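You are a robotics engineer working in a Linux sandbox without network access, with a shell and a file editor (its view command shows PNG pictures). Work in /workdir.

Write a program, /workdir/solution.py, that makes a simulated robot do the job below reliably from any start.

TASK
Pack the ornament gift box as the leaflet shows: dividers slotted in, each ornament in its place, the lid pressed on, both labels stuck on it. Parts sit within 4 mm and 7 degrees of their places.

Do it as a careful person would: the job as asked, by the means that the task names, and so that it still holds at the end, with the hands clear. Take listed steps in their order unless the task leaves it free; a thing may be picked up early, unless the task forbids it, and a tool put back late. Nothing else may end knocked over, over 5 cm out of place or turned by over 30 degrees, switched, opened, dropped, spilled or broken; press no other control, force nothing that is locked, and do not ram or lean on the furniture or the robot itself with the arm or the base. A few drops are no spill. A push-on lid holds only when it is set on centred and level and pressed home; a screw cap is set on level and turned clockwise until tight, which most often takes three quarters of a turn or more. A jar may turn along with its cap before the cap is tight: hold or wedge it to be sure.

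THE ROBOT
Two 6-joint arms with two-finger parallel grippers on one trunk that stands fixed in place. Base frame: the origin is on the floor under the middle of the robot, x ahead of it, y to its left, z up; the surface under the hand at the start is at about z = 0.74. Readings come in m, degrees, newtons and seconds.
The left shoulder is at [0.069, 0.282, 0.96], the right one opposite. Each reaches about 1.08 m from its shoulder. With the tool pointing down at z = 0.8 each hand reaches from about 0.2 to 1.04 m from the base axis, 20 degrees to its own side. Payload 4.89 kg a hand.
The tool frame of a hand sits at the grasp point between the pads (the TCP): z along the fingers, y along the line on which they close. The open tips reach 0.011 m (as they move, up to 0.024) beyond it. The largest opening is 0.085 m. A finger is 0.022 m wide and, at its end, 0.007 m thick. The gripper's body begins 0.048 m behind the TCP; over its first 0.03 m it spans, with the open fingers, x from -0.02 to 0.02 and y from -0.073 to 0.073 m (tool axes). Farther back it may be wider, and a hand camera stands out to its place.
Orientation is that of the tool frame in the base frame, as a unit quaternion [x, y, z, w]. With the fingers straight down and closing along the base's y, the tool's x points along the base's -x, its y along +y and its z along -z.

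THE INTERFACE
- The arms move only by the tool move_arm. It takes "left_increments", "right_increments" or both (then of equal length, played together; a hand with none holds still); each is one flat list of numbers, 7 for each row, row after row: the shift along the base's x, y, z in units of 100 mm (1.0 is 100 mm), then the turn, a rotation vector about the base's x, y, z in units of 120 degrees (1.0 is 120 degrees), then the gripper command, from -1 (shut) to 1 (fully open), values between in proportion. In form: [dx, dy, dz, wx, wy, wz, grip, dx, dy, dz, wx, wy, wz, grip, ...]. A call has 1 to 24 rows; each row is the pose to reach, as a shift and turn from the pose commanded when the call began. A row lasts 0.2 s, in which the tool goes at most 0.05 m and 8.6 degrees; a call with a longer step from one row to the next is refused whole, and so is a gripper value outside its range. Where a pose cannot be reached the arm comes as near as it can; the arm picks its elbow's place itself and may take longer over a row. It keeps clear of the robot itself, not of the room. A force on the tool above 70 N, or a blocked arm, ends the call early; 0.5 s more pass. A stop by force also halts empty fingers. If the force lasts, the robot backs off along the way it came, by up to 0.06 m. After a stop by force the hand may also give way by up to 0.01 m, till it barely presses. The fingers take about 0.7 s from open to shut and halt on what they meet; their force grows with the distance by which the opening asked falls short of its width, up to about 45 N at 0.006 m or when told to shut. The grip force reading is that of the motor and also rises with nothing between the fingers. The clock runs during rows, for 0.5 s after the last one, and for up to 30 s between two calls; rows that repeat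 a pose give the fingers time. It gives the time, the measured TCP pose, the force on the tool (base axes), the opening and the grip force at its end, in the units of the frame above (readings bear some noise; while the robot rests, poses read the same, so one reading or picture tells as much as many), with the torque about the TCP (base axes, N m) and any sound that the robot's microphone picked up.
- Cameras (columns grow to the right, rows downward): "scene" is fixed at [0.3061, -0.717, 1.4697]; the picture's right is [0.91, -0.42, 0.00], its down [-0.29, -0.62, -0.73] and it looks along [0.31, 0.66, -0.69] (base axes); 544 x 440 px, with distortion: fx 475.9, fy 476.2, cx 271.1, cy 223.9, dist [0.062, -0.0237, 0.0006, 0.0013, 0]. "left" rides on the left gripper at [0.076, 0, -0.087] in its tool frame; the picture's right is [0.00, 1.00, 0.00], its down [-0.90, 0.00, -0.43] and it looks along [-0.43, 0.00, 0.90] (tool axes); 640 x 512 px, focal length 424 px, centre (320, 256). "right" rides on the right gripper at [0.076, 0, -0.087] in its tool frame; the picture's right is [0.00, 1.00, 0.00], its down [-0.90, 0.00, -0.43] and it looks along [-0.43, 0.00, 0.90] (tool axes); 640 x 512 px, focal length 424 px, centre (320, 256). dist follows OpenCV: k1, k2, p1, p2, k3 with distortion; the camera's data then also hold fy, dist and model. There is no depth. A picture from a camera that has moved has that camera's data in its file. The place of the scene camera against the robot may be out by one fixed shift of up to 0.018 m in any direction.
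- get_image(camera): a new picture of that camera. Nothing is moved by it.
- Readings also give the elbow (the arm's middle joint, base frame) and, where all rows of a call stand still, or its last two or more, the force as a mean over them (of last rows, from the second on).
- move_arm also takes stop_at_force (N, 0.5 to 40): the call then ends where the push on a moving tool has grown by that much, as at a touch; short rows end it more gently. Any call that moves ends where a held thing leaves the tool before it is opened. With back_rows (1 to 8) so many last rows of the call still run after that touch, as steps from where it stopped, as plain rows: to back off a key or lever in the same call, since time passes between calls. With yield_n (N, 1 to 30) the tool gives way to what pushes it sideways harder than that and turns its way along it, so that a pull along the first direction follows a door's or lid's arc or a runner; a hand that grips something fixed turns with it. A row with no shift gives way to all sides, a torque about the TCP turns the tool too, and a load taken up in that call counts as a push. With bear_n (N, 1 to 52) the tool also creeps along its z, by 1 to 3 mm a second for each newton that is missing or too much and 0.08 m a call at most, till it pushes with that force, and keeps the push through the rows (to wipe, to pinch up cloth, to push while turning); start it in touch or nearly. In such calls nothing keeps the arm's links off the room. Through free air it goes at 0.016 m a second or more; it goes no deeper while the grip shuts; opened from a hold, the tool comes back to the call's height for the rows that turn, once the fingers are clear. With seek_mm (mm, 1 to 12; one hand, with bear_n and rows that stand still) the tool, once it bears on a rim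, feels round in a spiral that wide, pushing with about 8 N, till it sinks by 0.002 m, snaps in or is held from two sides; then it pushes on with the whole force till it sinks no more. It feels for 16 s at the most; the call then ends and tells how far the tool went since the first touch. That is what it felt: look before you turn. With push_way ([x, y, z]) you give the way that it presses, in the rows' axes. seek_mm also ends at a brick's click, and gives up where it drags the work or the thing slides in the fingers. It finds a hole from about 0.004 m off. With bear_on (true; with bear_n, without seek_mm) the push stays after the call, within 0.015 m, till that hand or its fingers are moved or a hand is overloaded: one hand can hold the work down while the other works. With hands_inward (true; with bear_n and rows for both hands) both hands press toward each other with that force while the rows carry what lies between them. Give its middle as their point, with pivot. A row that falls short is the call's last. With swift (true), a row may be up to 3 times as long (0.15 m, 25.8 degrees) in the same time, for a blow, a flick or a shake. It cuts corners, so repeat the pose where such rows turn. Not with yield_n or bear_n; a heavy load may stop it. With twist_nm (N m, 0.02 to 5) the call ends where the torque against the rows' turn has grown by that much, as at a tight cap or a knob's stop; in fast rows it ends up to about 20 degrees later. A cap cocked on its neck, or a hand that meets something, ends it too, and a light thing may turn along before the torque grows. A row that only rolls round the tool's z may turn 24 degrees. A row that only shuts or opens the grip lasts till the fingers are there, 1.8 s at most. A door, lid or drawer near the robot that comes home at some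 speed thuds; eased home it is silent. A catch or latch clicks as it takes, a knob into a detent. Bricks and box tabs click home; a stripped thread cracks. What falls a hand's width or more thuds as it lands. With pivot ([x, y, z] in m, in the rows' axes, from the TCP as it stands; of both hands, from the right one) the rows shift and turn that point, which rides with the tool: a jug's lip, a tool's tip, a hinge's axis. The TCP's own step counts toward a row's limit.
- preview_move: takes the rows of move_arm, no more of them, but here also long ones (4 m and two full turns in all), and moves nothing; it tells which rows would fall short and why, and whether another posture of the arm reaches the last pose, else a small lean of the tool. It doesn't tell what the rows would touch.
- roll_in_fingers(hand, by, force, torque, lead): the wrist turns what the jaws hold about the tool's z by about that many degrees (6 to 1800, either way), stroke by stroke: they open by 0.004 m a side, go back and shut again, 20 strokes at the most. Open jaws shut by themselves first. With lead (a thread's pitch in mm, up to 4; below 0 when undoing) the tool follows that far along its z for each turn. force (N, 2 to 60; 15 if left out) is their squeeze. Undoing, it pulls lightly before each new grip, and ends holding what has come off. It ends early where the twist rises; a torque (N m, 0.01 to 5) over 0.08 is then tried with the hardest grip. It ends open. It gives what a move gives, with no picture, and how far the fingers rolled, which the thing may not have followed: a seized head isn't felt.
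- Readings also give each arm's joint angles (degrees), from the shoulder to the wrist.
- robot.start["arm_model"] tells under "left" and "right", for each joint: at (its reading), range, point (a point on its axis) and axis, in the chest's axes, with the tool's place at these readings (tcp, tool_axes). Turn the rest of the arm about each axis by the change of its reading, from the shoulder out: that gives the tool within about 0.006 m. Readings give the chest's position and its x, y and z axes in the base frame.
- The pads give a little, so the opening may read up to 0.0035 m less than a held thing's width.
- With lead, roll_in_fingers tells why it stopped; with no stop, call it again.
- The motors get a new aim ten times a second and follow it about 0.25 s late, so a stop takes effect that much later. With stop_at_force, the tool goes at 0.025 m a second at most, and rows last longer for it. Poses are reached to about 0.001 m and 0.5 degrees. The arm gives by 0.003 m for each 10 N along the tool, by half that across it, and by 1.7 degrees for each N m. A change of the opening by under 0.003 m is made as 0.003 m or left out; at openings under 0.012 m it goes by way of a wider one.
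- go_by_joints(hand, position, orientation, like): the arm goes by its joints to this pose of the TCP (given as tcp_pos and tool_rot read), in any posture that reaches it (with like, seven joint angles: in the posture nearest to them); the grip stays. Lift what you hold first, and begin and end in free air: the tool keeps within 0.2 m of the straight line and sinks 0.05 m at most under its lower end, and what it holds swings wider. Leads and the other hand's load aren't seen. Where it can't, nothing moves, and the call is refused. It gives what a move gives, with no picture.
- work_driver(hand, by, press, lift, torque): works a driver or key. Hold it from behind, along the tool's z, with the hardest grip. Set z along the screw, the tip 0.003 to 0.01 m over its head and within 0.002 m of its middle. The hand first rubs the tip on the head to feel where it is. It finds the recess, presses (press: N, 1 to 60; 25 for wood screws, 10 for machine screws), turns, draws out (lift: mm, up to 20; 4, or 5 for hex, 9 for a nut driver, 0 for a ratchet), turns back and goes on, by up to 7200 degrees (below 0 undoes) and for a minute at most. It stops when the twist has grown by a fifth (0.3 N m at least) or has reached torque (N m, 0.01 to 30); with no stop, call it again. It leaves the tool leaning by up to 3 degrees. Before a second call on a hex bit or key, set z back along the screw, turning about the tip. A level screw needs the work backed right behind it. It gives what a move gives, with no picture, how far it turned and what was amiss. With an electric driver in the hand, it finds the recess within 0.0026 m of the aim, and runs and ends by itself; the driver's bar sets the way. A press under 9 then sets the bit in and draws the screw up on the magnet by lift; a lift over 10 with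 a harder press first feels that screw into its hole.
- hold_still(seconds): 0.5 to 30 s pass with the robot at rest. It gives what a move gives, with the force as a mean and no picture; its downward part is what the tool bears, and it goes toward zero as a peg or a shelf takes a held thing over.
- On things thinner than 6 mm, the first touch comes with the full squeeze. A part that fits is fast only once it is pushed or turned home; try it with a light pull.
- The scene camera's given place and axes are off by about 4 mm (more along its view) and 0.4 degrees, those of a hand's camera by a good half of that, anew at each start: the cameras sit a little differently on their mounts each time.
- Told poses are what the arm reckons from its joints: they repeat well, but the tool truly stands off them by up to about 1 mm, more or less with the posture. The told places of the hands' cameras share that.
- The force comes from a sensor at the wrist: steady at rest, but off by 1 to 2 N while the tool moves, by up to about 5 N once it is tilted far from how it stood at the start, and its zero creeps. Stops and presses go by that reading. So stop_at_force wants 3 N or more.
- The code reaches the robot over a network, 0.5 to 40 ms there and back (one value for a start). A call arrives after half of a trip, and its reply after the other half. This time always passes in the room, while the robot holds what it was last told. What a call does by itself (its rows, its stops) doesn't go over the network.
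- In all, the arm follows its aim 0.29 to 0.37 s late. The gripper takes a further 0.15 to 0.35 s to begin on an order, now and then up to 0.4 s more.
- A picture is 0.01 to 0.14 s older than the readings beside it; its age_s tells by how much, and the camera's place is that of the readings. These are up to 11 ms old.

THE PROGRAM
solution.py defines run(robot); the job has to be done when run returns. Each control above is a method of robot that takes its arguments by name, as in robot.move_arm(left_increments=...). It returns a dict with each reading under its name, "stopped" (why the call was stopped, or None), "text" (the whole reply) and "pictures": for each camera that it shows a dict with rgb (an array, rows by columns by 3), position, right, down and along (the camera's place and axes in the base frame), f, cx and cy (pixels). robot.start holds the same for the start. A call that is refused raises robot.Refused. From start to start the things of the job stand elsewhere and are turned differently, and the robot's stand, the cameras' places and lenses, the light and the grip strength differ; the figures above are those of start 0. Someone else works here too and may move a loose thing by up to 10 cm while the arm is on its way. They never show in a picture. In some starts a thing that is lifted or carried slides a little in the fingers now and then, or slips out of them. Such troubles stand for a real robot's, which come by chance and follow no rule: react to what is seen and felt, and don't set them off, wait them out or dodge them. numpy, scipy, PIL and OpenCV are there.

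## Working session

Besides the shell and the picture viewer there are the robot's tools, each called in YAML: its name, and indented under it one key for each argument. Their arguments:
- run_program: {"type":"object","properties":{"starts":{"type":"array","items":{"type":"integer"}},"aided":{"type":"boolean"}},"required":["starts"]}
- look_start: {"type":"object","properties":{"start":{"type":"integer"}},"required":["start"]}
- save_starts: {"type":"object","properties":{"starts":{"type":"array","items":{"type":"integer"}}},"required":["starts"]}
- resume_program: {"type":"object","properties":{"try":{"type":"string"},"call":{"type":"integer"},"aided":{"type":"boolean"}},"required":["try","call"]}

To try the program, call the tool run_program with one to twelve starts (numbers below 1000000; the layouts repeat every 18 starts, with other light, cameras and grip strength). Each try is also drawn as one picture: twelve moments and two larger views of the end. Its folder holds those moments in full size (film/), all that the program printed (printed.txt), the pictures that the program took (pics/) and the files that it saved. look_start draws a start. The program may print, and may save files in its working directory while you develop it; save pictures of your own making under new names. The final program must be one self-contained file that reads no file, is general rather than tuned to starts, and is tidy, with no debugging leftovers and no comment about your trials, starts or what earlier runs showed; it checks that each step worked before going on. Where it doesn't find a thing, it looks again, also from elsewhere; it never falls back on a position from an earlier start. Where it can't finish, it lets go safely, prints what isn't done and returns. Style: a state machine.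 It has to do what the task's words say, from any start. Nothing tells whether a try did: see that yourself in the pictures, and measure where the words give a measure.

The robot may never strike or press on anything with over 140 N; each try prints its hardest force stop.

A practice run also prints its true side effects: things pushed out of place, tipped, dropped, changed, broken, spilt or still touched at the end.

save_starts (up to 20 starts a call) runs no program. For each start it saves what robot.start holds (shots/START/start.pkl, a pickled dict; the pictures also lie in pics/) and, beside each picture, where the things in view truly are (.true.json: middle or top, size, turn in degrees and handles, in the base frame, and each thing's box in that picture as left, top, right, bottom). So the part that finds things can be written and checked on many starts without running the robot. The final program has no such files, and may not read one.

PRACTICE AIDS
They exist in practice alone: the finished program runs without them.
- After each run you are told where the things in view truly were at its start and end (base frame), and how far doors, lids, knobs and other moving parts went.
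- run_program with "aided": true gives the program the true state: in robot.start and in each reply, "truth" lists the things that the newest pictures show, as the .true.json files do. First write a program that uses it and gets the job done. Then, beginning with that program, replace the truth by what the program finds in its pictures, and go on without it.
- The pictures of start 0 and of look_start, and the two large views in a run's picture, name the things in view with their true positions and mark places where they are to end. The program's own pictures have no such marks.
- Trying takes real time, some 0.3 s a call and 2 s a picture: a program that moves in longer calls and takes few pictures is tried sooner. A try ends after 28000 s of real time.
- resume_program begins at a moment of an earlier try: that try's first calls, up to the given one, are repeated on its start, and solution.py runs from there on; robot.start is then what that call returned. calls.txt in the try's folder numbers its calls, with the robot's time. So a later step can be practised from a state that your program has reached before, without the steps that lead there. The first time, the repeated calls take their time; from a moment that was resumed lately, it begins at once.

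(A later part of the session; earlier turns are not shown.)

```bash
cd /workdir && cat src/30_arm.py src/40_bench.py
```

```text
# ------------------------------------------------------------------ arms

class Trouble(Exception):
    """A step did not go as planned."""


@dataclass
class Pose:
    """A tool pose. At `yaw` the hand camera looks that way and the fingers close across it;
    `lean` tips the fingers toward a level direction by its length in degrees."""
    pos: np.ndarray
    yaw: float
    lean: tuple = (0.0, 0.0, 0.0)

    @cached_property
    def axes(self):
        return turn([self.lean[1], -self.lean[0], 0.0]) @ spin(self.yaw) @ DOWNWARD

    def shifted(self, shift):
        return replace(self, pos=self.pos + shift)

    def raised(self, height):
        return self.shifted(height * UP)

    def at_height(self, z):
        return replace(self, pos=at_height(self.pos, z))

    def backed(self, distance):
        return self.shifted(-distance * self.axes[:, 2])

    def toward(self, other, share):
        return Pose(self.pos + share * (other.pos - self.pos), self.yaw + share * (other.yaw - self.yaw),
                    np.add(self.lean, share * np.subtract(other.lean, self.lean)))


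def pose_from(pos, axes, yaw_near):
    tilt = np.degrees(np.arccos(np.clip(-axes[2, 2], -1, 1)))
    lean = flat(axes[:, 2]) * tilt / (length(axes[:2, 2]) + 1e-9)
    upright = turn([-lean[1], lean[0], 0.0]) @ axes
    return Pose(np.array(pos, float), yaw_near + wrap(bearing(-upright[:, 0]) - yaw_near), lean)


def aimed(target, yaw, distance, lean=(0.0, 0.0, 0.0)):
    """The pose from which the hand camera looks straight at a target."""
    pose = Pose(np.zeros(3), yaw, lean)
    return pose.shifted(target - pose.axes @ (CAMERA_AT + distance * CAMERA_ALONG))


def tips_at(point, yaw, lean=(0.0, 0.0, 0.0), opening=0.0):
    """The pose that has the middle between the finger tips at a point."""
    return Pose(np.array(point, float), yaw, lean).backed(tip_reach(opening))


def steps_between(start, end, step, angle):
    """Poses from after `start` to `end`, no farther apart than that step and angle."""
    change = np.degrees(Rotation.from_matrix(end.axes @ start.axes.T).magnitude())
    count = int(max(length(end.pos - start.pos) / step, max(change, abs(end.yaw - start.yaw)) / angle)) + 1
    return [start.toward(end, (k + 1) / count) for k in range(count)]


@lru_cache(maxsize=None)
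def hand_spheres(opening):
    """The hand as rows of x, y, z and radius in tool axes, a safety margin included."""
    tip, half = tip_reach(opening), opening / 2
    section = [(0, 0), (6.5, 0), (6.5, 6), (13, 8), (13, 16), (0, 12), (13, 26), (13, 36), (24, 44)]
    finger = [(x, half + y * MM, tip - z * MM, 0.002) for x in span(0.011, 0.0055) for y, z in section]
    knuckle = [(x, y, z, 0.012) for x in (-0.011, 0.011) for y, z in (
        (half + 0.02, -0.026), (0.038 + 0.3 * opening, -0.045), (0.053 + 0.13 * opening, -0.064), (0.015, -0.055))]
    side = np.array(finger + knuckle)
    return np.vstack([side, side * [1, -1, 1, 1], (0, 0, -0.1, 0.048), (0, 0, -0.14, 0.048), (0, 0, -0.19, 0.05),
                      (0.082, 0, -0.1, 0.034), (0.05, 0, -0.12, 0.03), (-0.035, 0, -0.098, 0.032)])


class Arm:
    """One arm with its gripper and camera."""
    UPPER, FORE, SIDE_STEP, WRIST, HAND = 0.425, 0.392, 0.134, 0.1, 0.242

    def __init__(self, robot, name):
        self.robot, self.name = robot, name
        self.side = 1.0 if name == "left" else -1.0
        self.base = np.array([0.06, 0.42 * self.side, 0.96])
        self.reading = robot.start
        self.partner = None
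        self.mount = np.zeros(6)
        self.grey = None
        self.asked = 0.085
        self.load = None        # while it carries something: spheres round that, in tool axes
        self.park = Pose(np.array([0.4, 0.35 if name == "left" else -0.46, 1.08]), 0.0)
        self.pose = pose_from(*self._measured(), 0.0)

    def _measured(self):
        quaternion = self.reading[self.name + "_tool_rot"]
        return np.array(self.reading[self.name + "_tcp_pos"]), Rotation.from_quat(quaternion).as_matrix()

    @property
    def opening(self):
        return self.reading[self.name + "_gripper_width"]

    @property
    def force(self):
        return np.array(self.reading[self.name + "_ft_force"])

    @property
    def actual(self):
        return pose_from(*self._measured(), self.pose.yaw)

    @property
    def holds(self):
        """Whether something keeps the fingers apart."""
        return self.opening > self.asked + 0.0009

    def outward(self, point):
        """The direction from the arm's base to a point."""
        return bearing(np.asarray(point) - self.base)

    def unwound(self, pose):
        """The same pose, its yaw counted as the wrist has to turn to it."""
        return replace(pose, yaw=self.outward(pose.pos) + wrap(pose.yaw - self.outward(pose.pos)))

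    def joints(self, pose):
        """Elbow, forearm's end and the two wrist joints at a pose; None if it is out of range."""
        axes = pose.axes
        hand_root = pose.pos - self.HAND * axes[:, 2]
        radius = length(flat(hand_root - self.base))
        if radius < 0.25:
            return None
        ahead = heading(self.outward(hand_root) + self.side * np.degrees(np.arcsin(self.SIDE_STEP / radius)))
        left = np.cross(UP, ahead)
        link = np.cross(axes[:, 2], left)
        if length(link) < 0.3:
            return None
        link /= length(link)
        roll = np.degrees(np.arctan2(np.cross(axes[:, 0], link) @ axes[:, 2], -link @ axes[:, 0]))
        wrist = hand_root - self.WRIST * link
        forearm_end = wrist + self.side * self.SIDE_STEP * left
        reach = forearm_end - self.base
        distance = length(reach)
        if not 0.17 < distance < self.UPPER + self.FORE - 0.005 or abs(roll) > 170:
            return None
        bend = np.arccos((self.UPPER ** 2 + distance ** 2 - self.FORE ** 2) / (2 * self.UPPER * distance))
        rise = np.arctan2(reach[2], reach @ ahead) + bend
        elbow = self.base + self.UPPER * (np.cos(rise) * ahead + np.sin(rise) * UP)
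        return elbow, forearm_end, wrist, hand_root

    def spheres(self, pose, opening):
        """Forearm, hand and load at a pose, as rows of centre and radius; None if out of range."""
        joints = self.joints(pose)
        if joints is None:
            return None
        elbow, forearm_end, wrist, hand_root = joints
        links = np.vstack([np.linspace(elbow, forearm_end, 5), wrist, hand_root])
        hand = hand_spheres(round(opening, 3))
        hand = hand if self.load is None else np.vstack([hand, self.load])
        return np.vstack([np.c_[links, np.full(len(links), 0.07)],
                          np.c_[pose.pos + hand[:, :3] @ pose.axes.T, hand[:, 3]]])

    def _rows(self, poses, opening):
        rows = []
        for pose in poses:
            change = Rotation.from_matrix(pose.axes @ self.pose.axes.T).as_rotvec(degrees=True)
            rows += [*(pose.pos - self.pose.pos) / 0.1, *change / 120, np.clip(opening / 0.0425 - 1, -1, 1)]
        return {self.name + "_increments": [float(value) for value in rows]}

    def _play(self, poses, opening, **options):
        """One call with a row for each pose. Returns why it stopped early, or None."""
        self.reading = self.partner.reading = self.robot.move_arm(**self._rows(poses, opening), **options)
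        start, stopped = self.pose, self.reading["stopped"]
        self.pose, self.asked = poses[-1], opening
        if stopped:
            self.partner.pose, self.pose = self.partner.actual, self.actual
        if stopped and "on the row's line" in stopped:
            self.pose = min(steps_between(start, poses[-1], 0.0002, 5), key=self.distance)
        return stopped

    def distance(self, pose):
        return length(pose.pos - self.reading[self.name + "_tcp_pos"])

    def reaches(self, *poses):
        """Whether the robot says that it can go through these poses."""
        path = [self.pose, *poses]
        rows = [row for a, b in zip(path, path[1:]) for row in steps_between(a, b, 0.4, 60)]
        try:
            return "every row is in reach" in self.robot.preview_move(**self._rows(rows, self.asked))["text"]
        except self.robot.Refused:
            return False

    def follow(self, *poses, step=0.045, opening=None, rest=1, **options):
        """Goes through the poses in straight lines. Returns why it stopped early, or None."""
        path = [self.pose, *poses]
        rows = [row for a, b in zip(path, path[1:]) for row in steps_between(a, b, step, 7.5)] + path[-1:] * rest
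        while rows:
            part, rows = rows[:22], rows[22:]
            stopped = self._play(part, self.asked if opening is None else opening, **options)
            if stopped and "left the tool" in stopped and (self.load is None or self.holds):
                nearest = min(range(len(part)), key=lambda k: length(part[k].pos - self.pose.pos)
                              + 0.002 * abs(part[k].yaw - self.pose.yaw))
                rows = steps_between(self.pose, part[nearest], step, 7.5) + part[nearest + 1:] + rows
            elif stopped:
                return stopped
        return None

    def go(self, *poses, **options):
        """As `follow`, where nothing should be in the way."""
        stopped = self.follow(*poses, **options)
        if not stopped and self.distance(self.pose) > 0.002:
            stopped = self.follow(self.pose)
        if not stopped and self.distance(self.pose) > 0.002:
            self.pose = self.actual
            stopped = self.follow(poses[-1], step=0.01)
        if stopped:
            raise Trouble(f"the {self.name} arm {stopped.split(';')[0]}")
        if self.distance(self.pose) > 0.004:
            self.pose = self.actual
            raise Trouble(f"the {self.name} arm fell short")

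    def touch(self, pose, force, step=0.004):
        """Goes slowly to a pose; True if it met something with that force on the way."""
        stopped = self.follow(pose, step=step, rest=0, stop_at_force=force)
        if stopped and "force" not in stopped:
            raise Trouble(f"the {self.name} arm {stopped.split(';')[0]}")
        return bool(stopped)

    def bear_down(self, force):
        """Presses down with that force until this hand is next moved."""
        self._play([self.pose] * 5, self.asked, bear_n=force, bear_on=True, push_way=[0.0, 0.0, -1.0])

    def grip(self, opening):
        """Sets the fingers; opening them ends the carrying of a load."""
        if opening > self.asked:
            self.load = None
        self._play([self.pose] * 2, opening)

    def squeeze(self, opening):
        """Closes the fingers on something and waits until they have come to rest."""
        pose = self.pose
        for _ in range(6):
            before = self.opening
            if not self._play(steps_between(self.pose, pose, 0.004, 5)[:20] + [pose], opening) \
                    and abs(self.opening - before) < 0.0004:
                return

    def look(self):
        picture = self.robot.get_image(camera=self.name)["pictures"][self.name]
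        return View(picture, self.opening, self.mount, self.grey)


@dataclass
class Hold:
    """How a thing sits in the fingers: the tool's pose in the thing's own frame."""
    tool: Pose

    @staticmethod
    def of(frame, pose):
        return Hold(Pose(frame.local(pose.pos), pose.yaw - frame.yaw, np.asarray(pose.lean) @ spin(frame.yaw)))

    def pose(self, arm, frame, tilt=0.0):
        """The tool's pose with the thing at a frame, its +x end lowered by `tilt` degrees."""
        axes = spin(frame.yaw) @ turn([0.0, tilt, 0.0])
        return arm.unwound(pose_from(frame.pos + axes @ self.tool.pos, axes @ self.tool.axes, 0.0))

    def frame(self, pose):
        """Where the thing is, with the tool at a pose."""
        yaw = pose.yaw - self.tool.yaw
        return Frame(pose.pos - spin(yaw) @ self.tool.pos, yaw)

    def load(self, points, radius):
        """Spheres round these points of the thing, in tool axes."""
        return np.c_[(np.asarray(points) - self.tool.pos) @ self.tool.axes, np.full(len(points), radius)]


# ------------------------------------------------------------------ the workplace

CRUISE = 0.88
OPEN = 0.085
WORLD = Frame(np.zeros(3), 0.0)


def block(frame, middle, half, rounding=0.0, rise=0.0):
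    """An obstacle: a box with rounded edges, its +x end raised by `rise` degrees."""
    return np.r_[frame.place(middle), (spin(frame.yaw) @ turn([0.0, -rise, 0.0])).ravel(), half, rounding]


def clearance(blocks, spheres):
    """The least gap between some blocks and some spheres."""
    if spheres is None:
        return -np.inf
    local = (spheres[:, :3] - blocks[:, None, :3]) @ blocks[:, 3:12].reshape(-1, 3, 3)
    beyond = np.abs(local) - blocks[:, None, 12:15]
    distance = np.linalg.norm(np.maximum(beyond, 0), axis=-1) + np.minimum(beyond.max(-1), 0)
    return float((distance - blocks[:, 15:] - spheres[:, 3]).min())


class Bench:
    """The two arms and all that is known of the table."""
    SURVEY = [("right", 0.55, -0.36), ("left", 0.48, 0.3), ("left", 0.86, 0.3),
              ("right", 0.88, -0.36), ("right", 0.82, -0.03), ("right", 0.48, -0.03)]

    def __init__(self, robot):
        self.arms = {name: Arm(robot, name) for name in ("left", "right")}
        self.arm = self.arms["right"]       # the one at work
        self.arm.partner, self.arms["left"].partner = self.arms["left"], self.arm
        self.tray = self.rack = self.leaflet = self.dispenser = self.lid = self.left_wall = None
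        self.racked = list(RACK)
        self.things = []                    # ornaments that are not packed
        self.packed = []                    # places in the tray that are filled
        self.views = []                     # of the last survey
        self.surveys = 0
        self.label_turn = None              # which way round the labels go on

    # ---- obstacles

    def leaflet_block(self):
        return block(self.leaflet, LEAFLET_RISE / 2 + (0.05, 0, -0.031), (0.157, 0.212, 0.06), rise=58.3)

    def room(self, arm, other_at=None):
        """The tall obstacles for an arm; the other arm is parked unless its pose is given."""
        other = arm.partner
        spheres = other.spheres(other_at or other.park, 0.0)
        return np.array([block(WORLD, (0.0, 0, 0.4), (0.15, 0.6, 0.41)), self.leaflet_block(),
                         block(WORLD, (0.6, self.left_wall + 0.5, 1), (1, 0.5, 1)),
                         block(self.leaflet, (0.7, 0, 0), (0.5, 1, 1))]
                        + [block(WORLD, s[:3], (0, 0, 0), s[3]) for s in spheres if s[3] > 0.01])

    def clutter(self, but=None, level=TABLE):
        """The table, taken to be at that level, and the low things on it."""
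        blocks = [block(WORLD, (0.6, 0, level - 0.101), (1, 1, 0.1)),
                  block(self.dispenser, (-0.012, 0, -0.02), (0.04, 0.06, 0.02)),
                  block(self.rack, (0, 0, -0.035), (0.053, 0.044, 0.007)),
                  block(self.tray, (0, 0, -0.042), (0.112, 0.082, 0.001))]
        blocks += [block(self.rack, (0, slot[1], -0.018), (slot[0], 0.0015, 0.018))
                   for slot in self.racked if slot is not but]
        blocks += [block(self.tray, (x, 0, -0.022), (0.0015, 0.082, 0.022)) for x in (-0.1105, -0.0573, 0.0573, 0.1105)]
        blocks += [block(self.tray, (0, y, -0.022), (0.112, 0.0015, 0.022)) for y in (-0.0805, 0.0, 0.0805)]
        if self.lid and self.lid is not but:
            blocks += [block(self.lid, (0, 0, -0.015), (0.114, 0.084, 0.015)), block(self.lid, (0, 0, 0), (0, 0, 0), 0.024)]
        for thing in self.things + [Thing(kind, self.in_tray(place)) for kind, place in self.packed]:
            half = SHAPES[thing.kind].half
            if thing is not but:
                blocks.append(block(thing.frame, (0, 0, 0), (max(half[0] - 0.75 * half[1], 0) * (thing.kind not in BALLS), 0, 0), half[1]))
        return np.array(blocks)

    def in_tray(self, place):
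        """The frame at (x, y, height over the tray's floor, yaw) of the tray."""
        return Frame(at_height(self.tray.place((place[0], place[1], 0.0)), FLOOR + place[2]), self.tray.yaw + place[3])

    # ---- moving

    def route(self, arm, goal, blocks, start=None):
        """Poses that take an arm clear over the table to a goal; None if there are none."""
        start = start or arm.pose

        def gap(pose):
            return clearance(blocks, arm.spheres(pose, arm.asked))

        def is_free(a, b):
            return all(gap(pose) >= least for pose in steps_between(a, b, 0.025, 15))

        def ways_up(pose):
            raised = [pose.at_height(max(pose.pos[2], z)).shifted(-pull * heading(arm.outward(pose.pos)))
                      for z, pull in ((CRUISE, 0), (CRUISE, 0.03), (CRUISE, 0.07), (0.95, 0), (0.95, 0.1), (1.03, 0.18))]
            return (top for top in raised if is_free(pose, top))

        least = min(0.0, gap(goal), max(gap(start), -0.05)) - MM
        if least == -np.inf:
            return None
        for via in ([], [arm.park.at_height(0.98).shifted((0.1, -0.1 * arm.side, 0))]):
            for first in ways_up(start):
                for last in ways_up(goal):
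                    path = [first, *via, last]
                    if all(is_free(a, b) for a, b in zip(path, path[1:])):
                        return path + [goal]
        return None

    def make_way(self, arm):
        """Parks the other arm."""
        other = arm.partner
        if length(other.pose.pos - other.park.pos) > 0.01:
            self.travel(other, other.park, arm.pose)

    def travel(self, arm, goal, other_at=None, **options):
        """Takes an arm to a pose, after parking the other one unless that stays at `other_at`."""
        if other_at is None:
            self.make_way(arm)
        self.arm = arm
        path = self.route(arm, goal, np.vstack([self.room(arm, other_at), self.clutter()]))
        if path is None:
            raise Trouble(f"the {arm.name} arm has no free way")
        arm.go(*path, **options)

    def is_free(self, arm, poses, opening, blocks):
        return all(clearance(blocks, arm.spheres(pose, opening)) >= 0 for pose in poses)

    def nearer_first(self, point):
        return sorted(self.arms.values(), key=lambda arm: length(arm.base - point) - 0.1 * (arm is self.arm))

    # ---- looking

    def viewpoints(self, arm, point, distance, slant=0.0, yaws=None):
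        """Free poses from which an arm sees a point; first those that look down at it with that slant."""
        blocks = np.vstack([self.room(arm), self.clutter()])
        yaws = arm.outward(point) + span(150, 30) if yaws is None else yaws
        choices = [(abs(25 + pitch - slant) + 0.06 * abs(yaw - arm.pose.yaw), yaw, pitch)
                   for yaw in yaws for pitch in (-22, -10, 0, 12, 25, 38)]
        for _, yaw, pitch in sorted(choices):
            pose = arm.unwound(aimed(point, yaw, distance, pitch * heading(yaw)))
            if self.is_free(arm, [pose], OPEN, blocks):
                yield pose

    def look_at(self, point, distance=0.22, arm=None, **options):
        """A close picture of a point, taken with an empty hand."""
        for arm in [arm] if arm else self.nearer_first(point):
            for pose in self.viewpoints(arm, point, distance, **options):
                if self.route(arm, pose, self.room(arm)):
                    self.travel(arm, pose, opening=OPEN, rest=2)
                    return arm.look()
        raise Trouble("no arm can look there")

    def look_round(self, point):
        """Slanting pictures of a point from four sides, as far as the arms can go."""
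        arm, views = self.nearer_first(point)[0], []
        for yaw in arm.outward(point) + np.array([-135, -45, 45, 135]):
            with suppress(Trouble):
                views.append(self.look_at(point, 0.32, arm, slant=28, yaws=yaw + span(30, 15)))
        return views

    def survey(self):
        """Pictures of the whole table from high up, each time from somewhat other places."""
        shift = 0.05 * heading(140 * self.surveys) * (self.surveys > 0)
        views = {name: [] for name in self.arms}
        for arm in self.arms.values():
            arm.go(arm.pose.at_height(max(arm.pose.pos[2], 1.08)), opening=0.0 if self.surveys % 2 else OPEN)
        for (name, x, y), (next_name, *_) in zip(self.SURVEY, self.SURVEY[1:] + self.SURVEY[1:2]):
            arm = self.arms[name]
            poses = [aimed((x, y, TABLE) + shift * (1, 0.4, 0), 0.0, 0.48, (lean, 0.0, 0.0)) for lean in range(-20, 20, 4)]
            arm.go(next(pose for pose in poses if arm.joints(pose.raised(0.01))), rest=2)
            views[name].append(arm.look())
            if name != next_name:
                arm.go(arm.park)
        for name, arm in self.arms.items():
            arm.grey = table_grey(views[name]) if arm.grey is None else arm.grey
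            for view in views[name]:
                view.grey = arm.grey
        self.views = views["right"] + views["left"]
        self.surveys += 1

    def is_ornament(self, thing, view):
        """Not if it is printed on the leaflet, off the table, the lid's bow or already packed."""
        pos = thing.frame.pos
        sight = np.c_[np.linspace(view.pos, pos, 40), np.zeros(40)]
        taken = [self.in_tray(place).pos for _, place in self.packed]
        taken += [view.on_level(view.project(self.lid.pos + 0.012 * UP), pos[2])] if self.lid else []
        return (clearance(self.leaflet_block()[None], sight) > 0 and pos[1] < self.left_wall
                and -0.62 < self.leaflet.local(pos)[0] < 0.2 and all(length(flat(pos - p)) > 0.02 for p in taken))

    def note(self, view):
        """Brings the list of ornaments up to date with a picture."""
        spotted = [thing for thing in spot_ornaments(view) if self.is_ornament(thing, view)]

        def same(a, b):
            reach = SHAPES[a.kind].half[0] * (0.8 if max(a.blur, b.blur) > 1 else 0.3) + 0.012
            return SHAPES[a.kind].colour == SHAPES[b.kind].colour and length(flat(a.frame.pos - b.frame.pos)) < reach

        for old in list(self.things):
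            new = next((thing for thing in spotted if same(old, thing)), None)
            if new and new.blur > old.blur + 0.1:
                spotted.remove(new)
            elif new or (view.sees(old.extent()).all() and length(view.pos - old.frame.pos) < old.blur + 0.1):
                self.things.remove(old)
        self.things += spotted

    def track_tray(self, *views):
        """Measures the tray anew; False unless the pictures show it about where it was."""
        _, frame = home_in(views, TRAY_FINE, self.tray, 0.005, 2.0)
        share, frame = fit_outline(views, TRAY_FINE, frame, both_ways=True)
        if share > 0.3:
            self.tray = frame
        return share > 0.3

    def refind_tray(self, arm):
        """Looks for the tray round its last place, with whatever the hand holds."""
        views = []
        for pose in itertools.islice(self.viewpoints(arm, self.tray.pos, 0.36, slant=15), 0, 8, 4):
            self.travel(arm, pose, rest=2)
            views.append(arm.look())
        spots = self.tray.pos + corners(span(0.14, 0.01), span(0.14, 0.01), (0.0,))
        score, frame = scan(views, TRAY_ROUGH, spots, self.tray.yaw + span(85, 5), 0.01)
        if score < 0.3:
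            raise Trouble("the tray is not to be seen")
        self.tray = fit_outline(views, TRAY_FINE, home_in(views, TRAY_FINE, frame, 0.004, 2.0)[1])[1]

    def free_spots(self):
        """Bare places on the table where a thing can be put down for a while."""
        spots = corners(np.arange(max(0.34, self.leaflet.pos[0] - 0.52), 0.85, 0.03), np.arange(-0.4, 0.4, 0.03), (TABLE,))
        around = corners(span(0.045, 0.015), span(0.045, 0.015), (0.0,))
        blocks = np.vstack([self.clutter()[1:], self.leaflet_block()])
        bare = []
        for spot in spots:
            kraft = [v.lookup(v.colours["kraft"], v.project(spot + around)).mean()
                     for v in self.views if v.sees(spot + around).all()]
            gap = clearance(blocks, np.r_[spot + 0.015 * UP, 0.0][None])
            if kraft and min(kraft) < 0.03 and gap > 0.065:
                bare.append((length(spot - self.tray.pos) - 4 * min(gap, 0.1), tuple(spot)))
        return [np.array(spot) for _, spot in sorted(bare)]
```

```bash
cd /workdir && cat src/50_steps.py src/70_run.py harness.py
```

```text
# ------------------------------------------------------------------ the steps of the job

class State(Enum):
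    FIND = "find"           # measure the part from close by
    SEARCH = "search"       # look over the whole table again
    PICK = "pick"
    SET_ASIDE = "set_aside"  # put it down where it can be taken in a better way
    PLACE = "place"
    CHECK = "check"
    CORRECT = "correct"
    RECOVER = "recover"
    DONE = "done"


@dataclass
class Move:
    """How a part is to be taken and held; with `aside`, it goes there instead of to its place."""
    arm: Arm
    pick: Pose
    opening: float
    hold: Hold
    aside: Frame = None
    turn: float = 0.0       # of a part that fits both ways round


class Step:
    """One step of the leaflet. Each state is a method that returns the next state."""
    vital = True            # the later steps make no sense without it

    def __init__(self, bench, name):
        self.bench, self.name = bench, name
        self.move = None
        self.flaw = None    # what is amiss with it although it is over

    def search(self):
        self.bench.survey()
        for view in self.bench.views:
            self.bench.note(view)
        return State.FIND

    def recover(self):
        arm = self.bench.arm
        if arm.pose.pos[2] < CRUISE - 0.03:
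            arm.follow(arm.pose.backed(0.05), step=0.015)
        if arm.load is not None and arm.holds:
            return State.PLACE
        arm.load = None
        return State.CHECK

    def judge(self, distance, angle):
        """Notes it if the part is too far from its place, in millimetres or degrees."""
        if distance > 4 or abs(angle) > 7:
            self.flaw = f"it seems to be {distance:.0f} mm and {abs(angle):.0f} degrees off its place"

    def let_go(self):
        """Puts down whatever is still held, on a bare part of the table."""
        arm = self.bench.arm
        if arm.load is not None and arm.holds:
            for spot in self.bench.free_spots():
                above = arm.unwound(replace(arm.pose, pos=at_height(spot, CRUISE)))
                if self.bench.route(arm, above, self.bench.room(arm)):
                    self.bench.travel(arm, above)
                    arm.touch(above.at_height(TABLE + 0.026), 4)
                    arm.grip(arm.opening + 0.01)
                    arm.go(above)
                    return

    def grasp_gap(self, arm, pick, opening, width, blocks):
        """How freely a hand can come down to a pick and close there."""
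        return min(clearance(blocks, arm.spheres(pose, fingers)) for pose, fingers in (
            (pick, opening), (pick, width), (pick.backed(0.02), opening), (pick.backed(0.05), OPEN)))

    def can_go(self, arm, *goals):
        """Whether an arm can go to these poses one after the other."""
        path = [arm.pose]
        for goal in goals:
            way = self.bench.route(arm, goal, self.bench.room(arm), path[-1])
            if way is None:
                return False
            path += way
        return True

    def hover(self):
        """Takes the open hand to just over the pick, and a picture from there."""
        self.bench.travel(self.move.arm, self.move.pick.backed(0.05), opening=OPEN, rest=2)
        return self.move.arm.look()

    def take(self, squeeze, widths, points, radius):
        """Comes down from `hover`, grips and lifts. The part has spheres of that radius round its points."""
        arm, pick = self.move.arm, self.move.pick
        arm.grip(self.move.opening)
        arm.go(pick.backed(0.035), rest=0)
        if arm.touch(pick, 6) and length(arm.pose.pos - pick.pos) > 0.003:
            raise Trouble("the fingers met something on the way down")
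        arm.squeeze(squeeze)
        if not (arm.holds and widths[0] < arm.opening < widths[1]):
            found = arm.opening
            arm.grip(self.move.opening)
            raise Trouble(f"the fingers closed to {found / MM:.1f} mm")
        arm.load = self.move.hold.load(points, radius)
        arm.go(pick.backed(0.06), step=0.012, rest=0)

    def show_tray(self, pose, **options):
        """Carries the part to a pose over the tray and measures the tray from there."""
        arm = self.move.arm
        self.bench.travel(arm, pose, rest=2, **options)
        if not arm.holds:
            raise Trouble("it has slipped out of the fingers")
        view = arm.look()
        if not self.bench.track_tray(view):
            arm.go(pose.shifted(-0.05 * heading(pose.yaw)), rest=2)
            behind = arm.look()
            arm.go(pose)
            if not self.bench.track_tray(view, behind):
                self.bench.refind_tray(arm)
                raise Trouble("the tray was not where it had been")
        return view

    def feel_top(self, arm, point, yaw, force):
        """Presses on a point with shut fingers: how much higher than expected it was found."""
        pose = arm.unwound(tips_at(point, yaw))
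        self.bench.travel(arm, pose.raised(0.025), opening=0.0, rest=3)
        met = arm.touch(pose.raised(-0.009), force)
        height = arm.actual.pos[2] - pose.pos[2] if met else -np.inf
        arm.go(pose.raised(0.025), rest=0)
        return height


class Survey(Step):
    """Finds what stands on the table, and each hand camera's error on its mount."""

    def __init__(self, bench):
        super().__init__(bench, "looking over the table")
        self.views = []

    def find(self):
        bench = self.bench
        bench.survey()
        self.views += bench.views
        tray_score, bench.tray = find_tray(self.views)
        leaflet_score, bench.leaflet = find_leaflet(self.views)
        dispenser_score, bench.dispenser = find_dispenser(self.views)
        if tray_score < 0.3 or leaflet_score < 0.15 or dispenser_score < 0.15:
            return State.FIND
        rack_score, bench.rack = find_rack(self.views, RACK, bench.tray)
        bench.left_wall = find_left_wall(self.views)
        for view in bench.views:
            bench.note(view)
        return State.CHECK if rack_score > 0.15 else State.FIND

    def check(self):
        bench = self.bench
        for arm in bench.arms.values():
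            views = []
            for side, height in ((-80, 0.19), (-80, 0.06), (80, 0.06), (80, 0.19)):
                yaw = arm.outward(bench.tray.pos) + side
                bench.travel(arm, Pose(bench.tray.pos + height * UP - 0.03 * heading(yaw), yaw), opening=OPEN, rest=2)
                views.append(arm.look())
            frames = [fit_at_any_depth(view, TRAY_FINE, bench.tray)[1] for view in views]
            mount, frame, error = calibrate(views, TRAY_FINE, frames)
            if error > 0.5:
                bench.refind_tray(arm)
                return State.CHECK
            arm.mount, bench.tray = mount, frame
        Lid(bench).measure()
        return State.DONE

    def recover(self):
        return State.FIND


class Divider(Step):
    """Takes a divider from the rack and slots it into the tray."""

    def __init__(self, bench, name, slot, x):
        super().__init__(bench, name)
        self.slot, self.half = slot, slot[0]
        self.place_in_tray = (x, 0.0, DIVIDER_HEIGHT, 90.0 if x else 0.0)
        self.outline = Outline(divider_edges(self.half), 0.004)
        self.frame = None

    def measure(self, view, near, reach):
        _, frame = home_in([view], self.outline, near, reach, 3.0)
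        share, frame = fit_outline([view], self.outline, frame)
        return frame if share > 0.45 else None

    def find(self):
        bench = self.bench
        expected = Frame(bench.rack.place((0.0, self.slot[1], 0.0)), bench.rack.yaw)
        view = bench.look_at(expected.pos, 0.26, slant=15)
        bench.note(view)
        self.frame = self.measure(view, expected, 0.012)
        if self.frame is None:
            return State.SEARCH
        bench.rack = Frame(self.frame.place((0.0, -self.slot[1], 0.0)), self.frame.yaw)
        return State.PICK

    def search(self):
        super().search()
        score, frame = find_rack(self.bench.views, self.bench.racked, self.bench.tray)
        if score > 0.15:
            self.bench.rack = frame
        return State.FIND

    def plan(self):
        bench = self.bench
        goal = bench.in_tray(self.place_in_tray)
        offsets = (0.022, -0.022, 0.045, -0.045) if self.place_in_tray[0] else (0.0, 0.03, -0.03)
        clutter = bench.clutter(but=self.slot)
        for lean in (0, 15, -15, 30, -30, 42, -42, 52, -52):
            for arm in bench.nearer_first(self.frame.pos):
                room, moves = bench.room(arm), []
                for offset, twist, turned in itertools.product(offsets, (0, 180), (0, 180)):
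                    hold = Hold(tips_at((offset, 0.0, -0.018 + abs(lean) * 0.00012), twist, (lean, 0.0, 0.0)))
                    pick, put = hold.pose(arm, self.frame), hold.pose(arm, goal.moved((0, 0, turned)))
                    if (self.grasp_gap(arm, pick, 0.018, 0.0, np.vstack([room, clutter])) >= 0
                            and bench.is_free(arm, [pick.backed(0.06), put, put.raised(0.06)], 0.0, room)
                            and abs(offset - 0.05 * np.tan(np.radians(lean))) < self.half + 0.01):
                        cost = abs(pick.yaw - arm.outward(pick.pos)) + abs(put.yaw - arm.outward(put.pos))
                        moves.append((cost + 3000 * abs(offset), len(moves), Move(arm, pick, 0.018, hold, turn=turned), put))
                for _, _, move, put in sorted(moves):
                    if self.can_go(arm, move.pick.backed(0.05), put.raised(0.06)):
                        return move
        raise Trouble("no arm can take it")

    def pick(self):
        self.move = move = self.plan()
        frame = self.measure(self.hover(), self.frame, 0.004)
        if frame is None:
            return State.FIND
        move.pick = move.hold.pose(move.arm, frame)
        self.take(0.0, (0.0005, 0.006), corners(span(self.half, self.half / 4), (0,), (-0.018,)), 0.022)
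        return State.PLACE

    def place(self):
        bench, move, arm = self.bench, self.move, self.move.arm

        def pose(along, bottom, tilt=0.0):
            goal = bench.in_tray(self.place_in_tray).moved((0, 0, move.turn))
            return move.hold.pose(arm, Frame(at_height(goal.place((along, 0, 0)), bottom + DIVIDER_HEIGHT), goal.yaw), tilt)

        self.show_tray(pose(0.0, RIM + 0.03))
        tilt = np.degrees(0.006 / self.half)
        arm.go(pose(-0.005, RIM + 0.014, tilt), step=0.02)
        if arm.touch(pose(-0.005, RIM + 0.002, tilt), 5):
            raise Trouble("its lower end did not go into the tray")
        arm.go(pose(0.0022, RIM + 0.002, tilt), step=0.003)
        if arm.touch(pose(0.0022, RIM - 0.004), 6) or arm.touch(pose(0.0012, RIM - 0.008), 6):
            raise Trouble("it caught on the way in")
        arm.touch(pose(0.0012, FLOOR - 0.003), 10)
        if arm.actual.pos[2] > pose(0.0, FLOOR + 0.004).pos[2]:
            raise Trouble("it did not go all the way down")
        arm.grip(0.012)
        arm.go(arm.pose.backed(0.04), step=0.015, rest=0)
        return State.CHECK

    def check(self):
        bench = self.bench
        if not bench.track_tray(bench.look_at(bench.tray.pos, 0.26, bench.arm, slant=15)):
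            bench.refind_tray(bench.arm)
        goal, arm = bench.in_tray(self.place_in_tray), bench.arm
        yaw = arm.outward(goal.pos) + wrap(goal.yaw - arm.outward(goal.pos), 180)
        heights = [self.feel_top(arm, goal.place((x, 0.0, 0.0)), yaw, 6) for x in (-0.035, 0.035)]
        if min(heights) < -0.004:
            return State.FIND
        if max(heights) > 0.003:
            return State.CHECK
        bench.racked.remove(self.slot)
        return State.DONE


# ------------------------------------------------------------------ the state machine

PATIENCE = {State.SEARCH: 3, State.SET_ASIDE: 4, State.RECOVER: 5}      # visits to a state within one step


def agenda(bench):
    """The steps in the leaflet's order."""
    ornaments = [("pine cone", "cone", 83.7, 24.8, 0), ("yarn ball", "yarn", 84, -24.8, 0),
                 ("gold bauble", "gold", 84, -61.3, 0), ("red bauble", "red", 84, 61.3, 0),
                 ("cinnamon bundle", "cinnamon", 0, 60.4, 0), ("berry sprig", "sprig", 0, 21.7, 0)]
    return [Survey(bench),
            Divider(bench, "the long divider", RACK[0], 0.0),
            Divider(bench, "the first short divider", RACK[1], 0.0573),
            Divider(bench, "the second short divider", RACK[2], -0.0573),
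            *(Ornament(bench, f"the {which} {name}", kind, sign * x, sign * y, yaw + 90 - 90 * sign)
              for name, kind, x, y, yaw in ornaments for which, sign in (("first", 1), ("second", -1))),
            Lid(bench),
            Label(bench, "the price label", 0),
            Label(bench, "the caution label", 1)]


def carry_out(step):
    """Runs a step from state to state. Returns why it could not be done, or None."""
    state, visits, reason = State.FIND, Counter(), "it was not found"
    while state is not State.DONE:
        visits[state] += 1
        if visits[state] > PATIENCE.get(state, 10):
            return reason
        try:
            state = getattr(step, state.value)()
        except Trouble as trouble:
            reason, state = str(trouble), State.RECOVER
            print(f"{step.name}: {reason}")
    return step.flaw


def run(robot):
    bench = Bench(robot)
    steps, undone = agenda(bench), []
    while steps:
        step = steps.pop(0)
        reason = carry_out(step)
        if reason:
            undone.append(f"{step.name} ({reason})")
            with suppress(Trouble):
                step.let_go()
            if step.vital:
                undone += [later.name for later in steps]
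                break
    for arm in (bench.arm, bench.arm.partner):
        with suppress(Trouble):
            if arm.pose.pos[2] < arm.park.pos[2] - 0.05:
                bench.travel(arm, arm.park, arm.partner.pose)
    print("Not done: " + "; ".join(undone) if undone else "The box is packed.")
# development wrapper: logs states, compares with truth when aided
import sys; sys.path.insert(0,'/workdir')
import core, pickle, time, traceback, os, json
from core import *
np.set_printoptions(precision=1,suppress=True,linewidth=200)
KIND={'red bauble':'red','gold bauble':'gold','red yarn ball':'yarn','gilded pine cone':'cone','berry sprig':'sprig','cinnamon bundle':'cinnamon'}
class Spy:
    def __init__(s,robot): s._r=robot; s.n=0; s.pics=0; s.truth=None; s.t=0; s.log=open('moves.txt','w')
    def __getattr__(s,k):
        v=getattr(s._r,k)
        if k in('move_arm','get_image','preview_move','hold_still'):
            def f(**kw):
                r=v(**kw); s.n+=1
                if k=='get_image': s.truth=r.get('truth'); s.pics+=1
                if k=='move_arm':
                    s.t=r['time']
                    h='left' if 'left_increments' in kw else 'right'
                    if r['stopped'] and 'as much as was asked' not in r['stopped']: print('      !',s.n,r['stopped'][:90],'w %.1f'%(r[h+'_gripper_width']*1000))
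                    print(s.n,h[0],'t%.0f'%s.t,np.array(r[h+'_tcp_pos'])*1000,'F',np.array(r[h+'_ft_force']),'T',np.array(r[h+'_wrist_torque'])*1000,'w %.1f'%(r[h+'_gripper_width']*1000),'rows',len(kw[h+'_increments'])//7,'stop',kw.get('stop_at_force'),(r['stopped'] or '')[:60],file=s.log,flush=True)
                    if r.get('heard'): print('      heard',s.n,r['heard'])
                return r
            return f
        return v
def tframe(x):
    k=KIND.get(x['name']); c=np.array(x['centre'],float)
    return Frame(c,x['yaw']-(90 if k in('cone','sprig') else 0))
def ttray(spy,b):
    t=[x for x in spy.truth or [] if 'kraft tray' in x['name']]
    return t and Frame(at_height(t[0]['centre'],RIM),b.tray.yaw+wrap(t[0]['yaw']-b.tray.yaw,180))
def run(robot,first=0,restore=None,hook=None,last=99):
    spy=Spy(robot); S={}; real=sys.stdout; sys.stdout=open('log.txt','w',buffering=1)
    look=Arm.look
    def look2(a):
        v=look(a); v.call=spy.n; S['v']=v
        pickle.dump(dict(rgb=v.rgb.astype(np.uint8),f=v.f,cx=v.centre[0],cy=v.centre[1],position=v.told_pos,right=v.told_axes[:,0],down=v.told_axes[:,1],along=v.told_axes[:,2],opening=a.opening,mount=a.mount,grey=a.grey,truth=spy.truth,pose=(a.actual.pos,a.actual.yaw,a.actual.lean),tray=S['b'].tray and (S['b'].tray.pos,S['b'].tray.yaw),tag=S.get('tag')),open('v%04d.pkl'%spy.n,'wb'))
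        return v
    Arm.look=look2
    ag=core.agenda
    def agenda2(b):
        S['b']=b; steps=ag(b)
        if restore:
            d=pickle.load(open(restore,'rb')); spy.n=d.pop('n')
            for n,(m,g,ask,p) in d.pop('arms').items(): a=b.arms[n]; a.mount,a.grey,a.asked=m,g,ask; a.pose=pose_from(*a._measured(),p)
            b.arm=b.arms[d.pop('arm')]; b.racked=[r for r in RACK if r in d['racked']]; d.pop('racked'); b.__dict__.update(d)
        for i,st in enumerate(steps):
            st.i=i
            for name in [s.value for s in State if hasattr(st,s.value)]:
                def wrapd(st=st,name=name,f=getattr(st,name)):
                    S['tag']=(st.name,name); print('--',st.name,name,file=spy.log); n0=spy.n; t0=time.process_time()
                    if name=='find' and not hasattr(st,'begun'):
                        st.begun=1; print('#%d %s  @%d t=%.0f'%(st.i,st.name,spy.n,spy.t))
                        d={k:v for k,v in b.__dict__.items() if k not in('arms','arm')}; d['n']=spy.n; d['arm']=b.arm.name; d['arms']={n:(a.mount,a.grey,a.asked,a.pose.yaw) for n,a in b.arms.items()}
                        if st.i: pickle.dump({**d,'views':[slim(v) for v in b.views]},open('state%02d.pkl'%st.i,'wb'))
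                    try: r=f()
                    finally: pass
                    o=''
                    m=st.move
                    if name=='pick' and m: o+=' %s lean %.0f yaw %.0f open %.0f w %.1f %s'%(m.arm.name,length(m.pick.lean),m.pick.yaw,m.opening*1000,m.arm.opening*1000,'ASIDE' if m.aside else '')
                    if name=='check' and getattr(st,'lying',None): o+=' err %s'%np.array(st.error())
                    if st.i==0 and name=='check': o+=' %s %s lid %s'%(b.arms['left'].mount,b.arms['right'].mount,b.lid)
                    if name=='check' and hasattr(st,'seen'): o+=' seen %.2f %s %.1f'%st.seen
                    T=b.tray and ttray(spy,b)
                    if T and name in('check','place'):
                        o+=' trayerr %s'%np.r_[T.local(b.tray.pos)[:2]*1000,b.tray.yaw-T.yaw]
                        if isinstance(st,Ornament) and name=='check':
                            g=b.in_tray(st.place_in_tray); G=Frame(T.place((*st.place_in_tray[:2],0)),T.yaw+st.place_in_tray[3]); sg=np.array([1,np.sign(st.place_in_tray[1])])
                            xs=[x for x in spy.truth if KIND.get(x['name'])==st.kind and length(flat(G.local(x['centre'])))<.03]
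                            for x in xs: o+=' TRUE %s tilt %s'%(np.r_[((x['centre']-G.pos)@spin(T.yaw))[:2]*1000*sg,0 if st.kind in BALLS else wrap(tframe(x).yaw-G.yaw,180 if st.kind=='cinnamon' else 360)],x['tilt'])
                    if hook: o+=hook(st,name,r,spy,S) or ''
                    print('   %s>%s @%d cpu %.0f%s'%(name,r.value,spy.n,time.process_time()-t0,o))
                    return r
                setattr(st,name,wrapd)
        return steps[first:last+1]
    core.agenda=agenda2
    try: core.run(spy)
    except Exception: traceback.print_exc(file=sys.stdout)
    finally: core.agenda=ag; Arm.look=look
    print('calls',spy.n,'pics',spy.pics,'t',spy.t); sys.stdout=real; L=open('log.txt').read().splitlines(); print('\n'.join(L[-2:])[-400:])
def slim(v):
    import copy; w=copy.copy(v); w.__dict__.pop('colours',None); w.rgb=v.rgb.astype(np.uint8); return w
```

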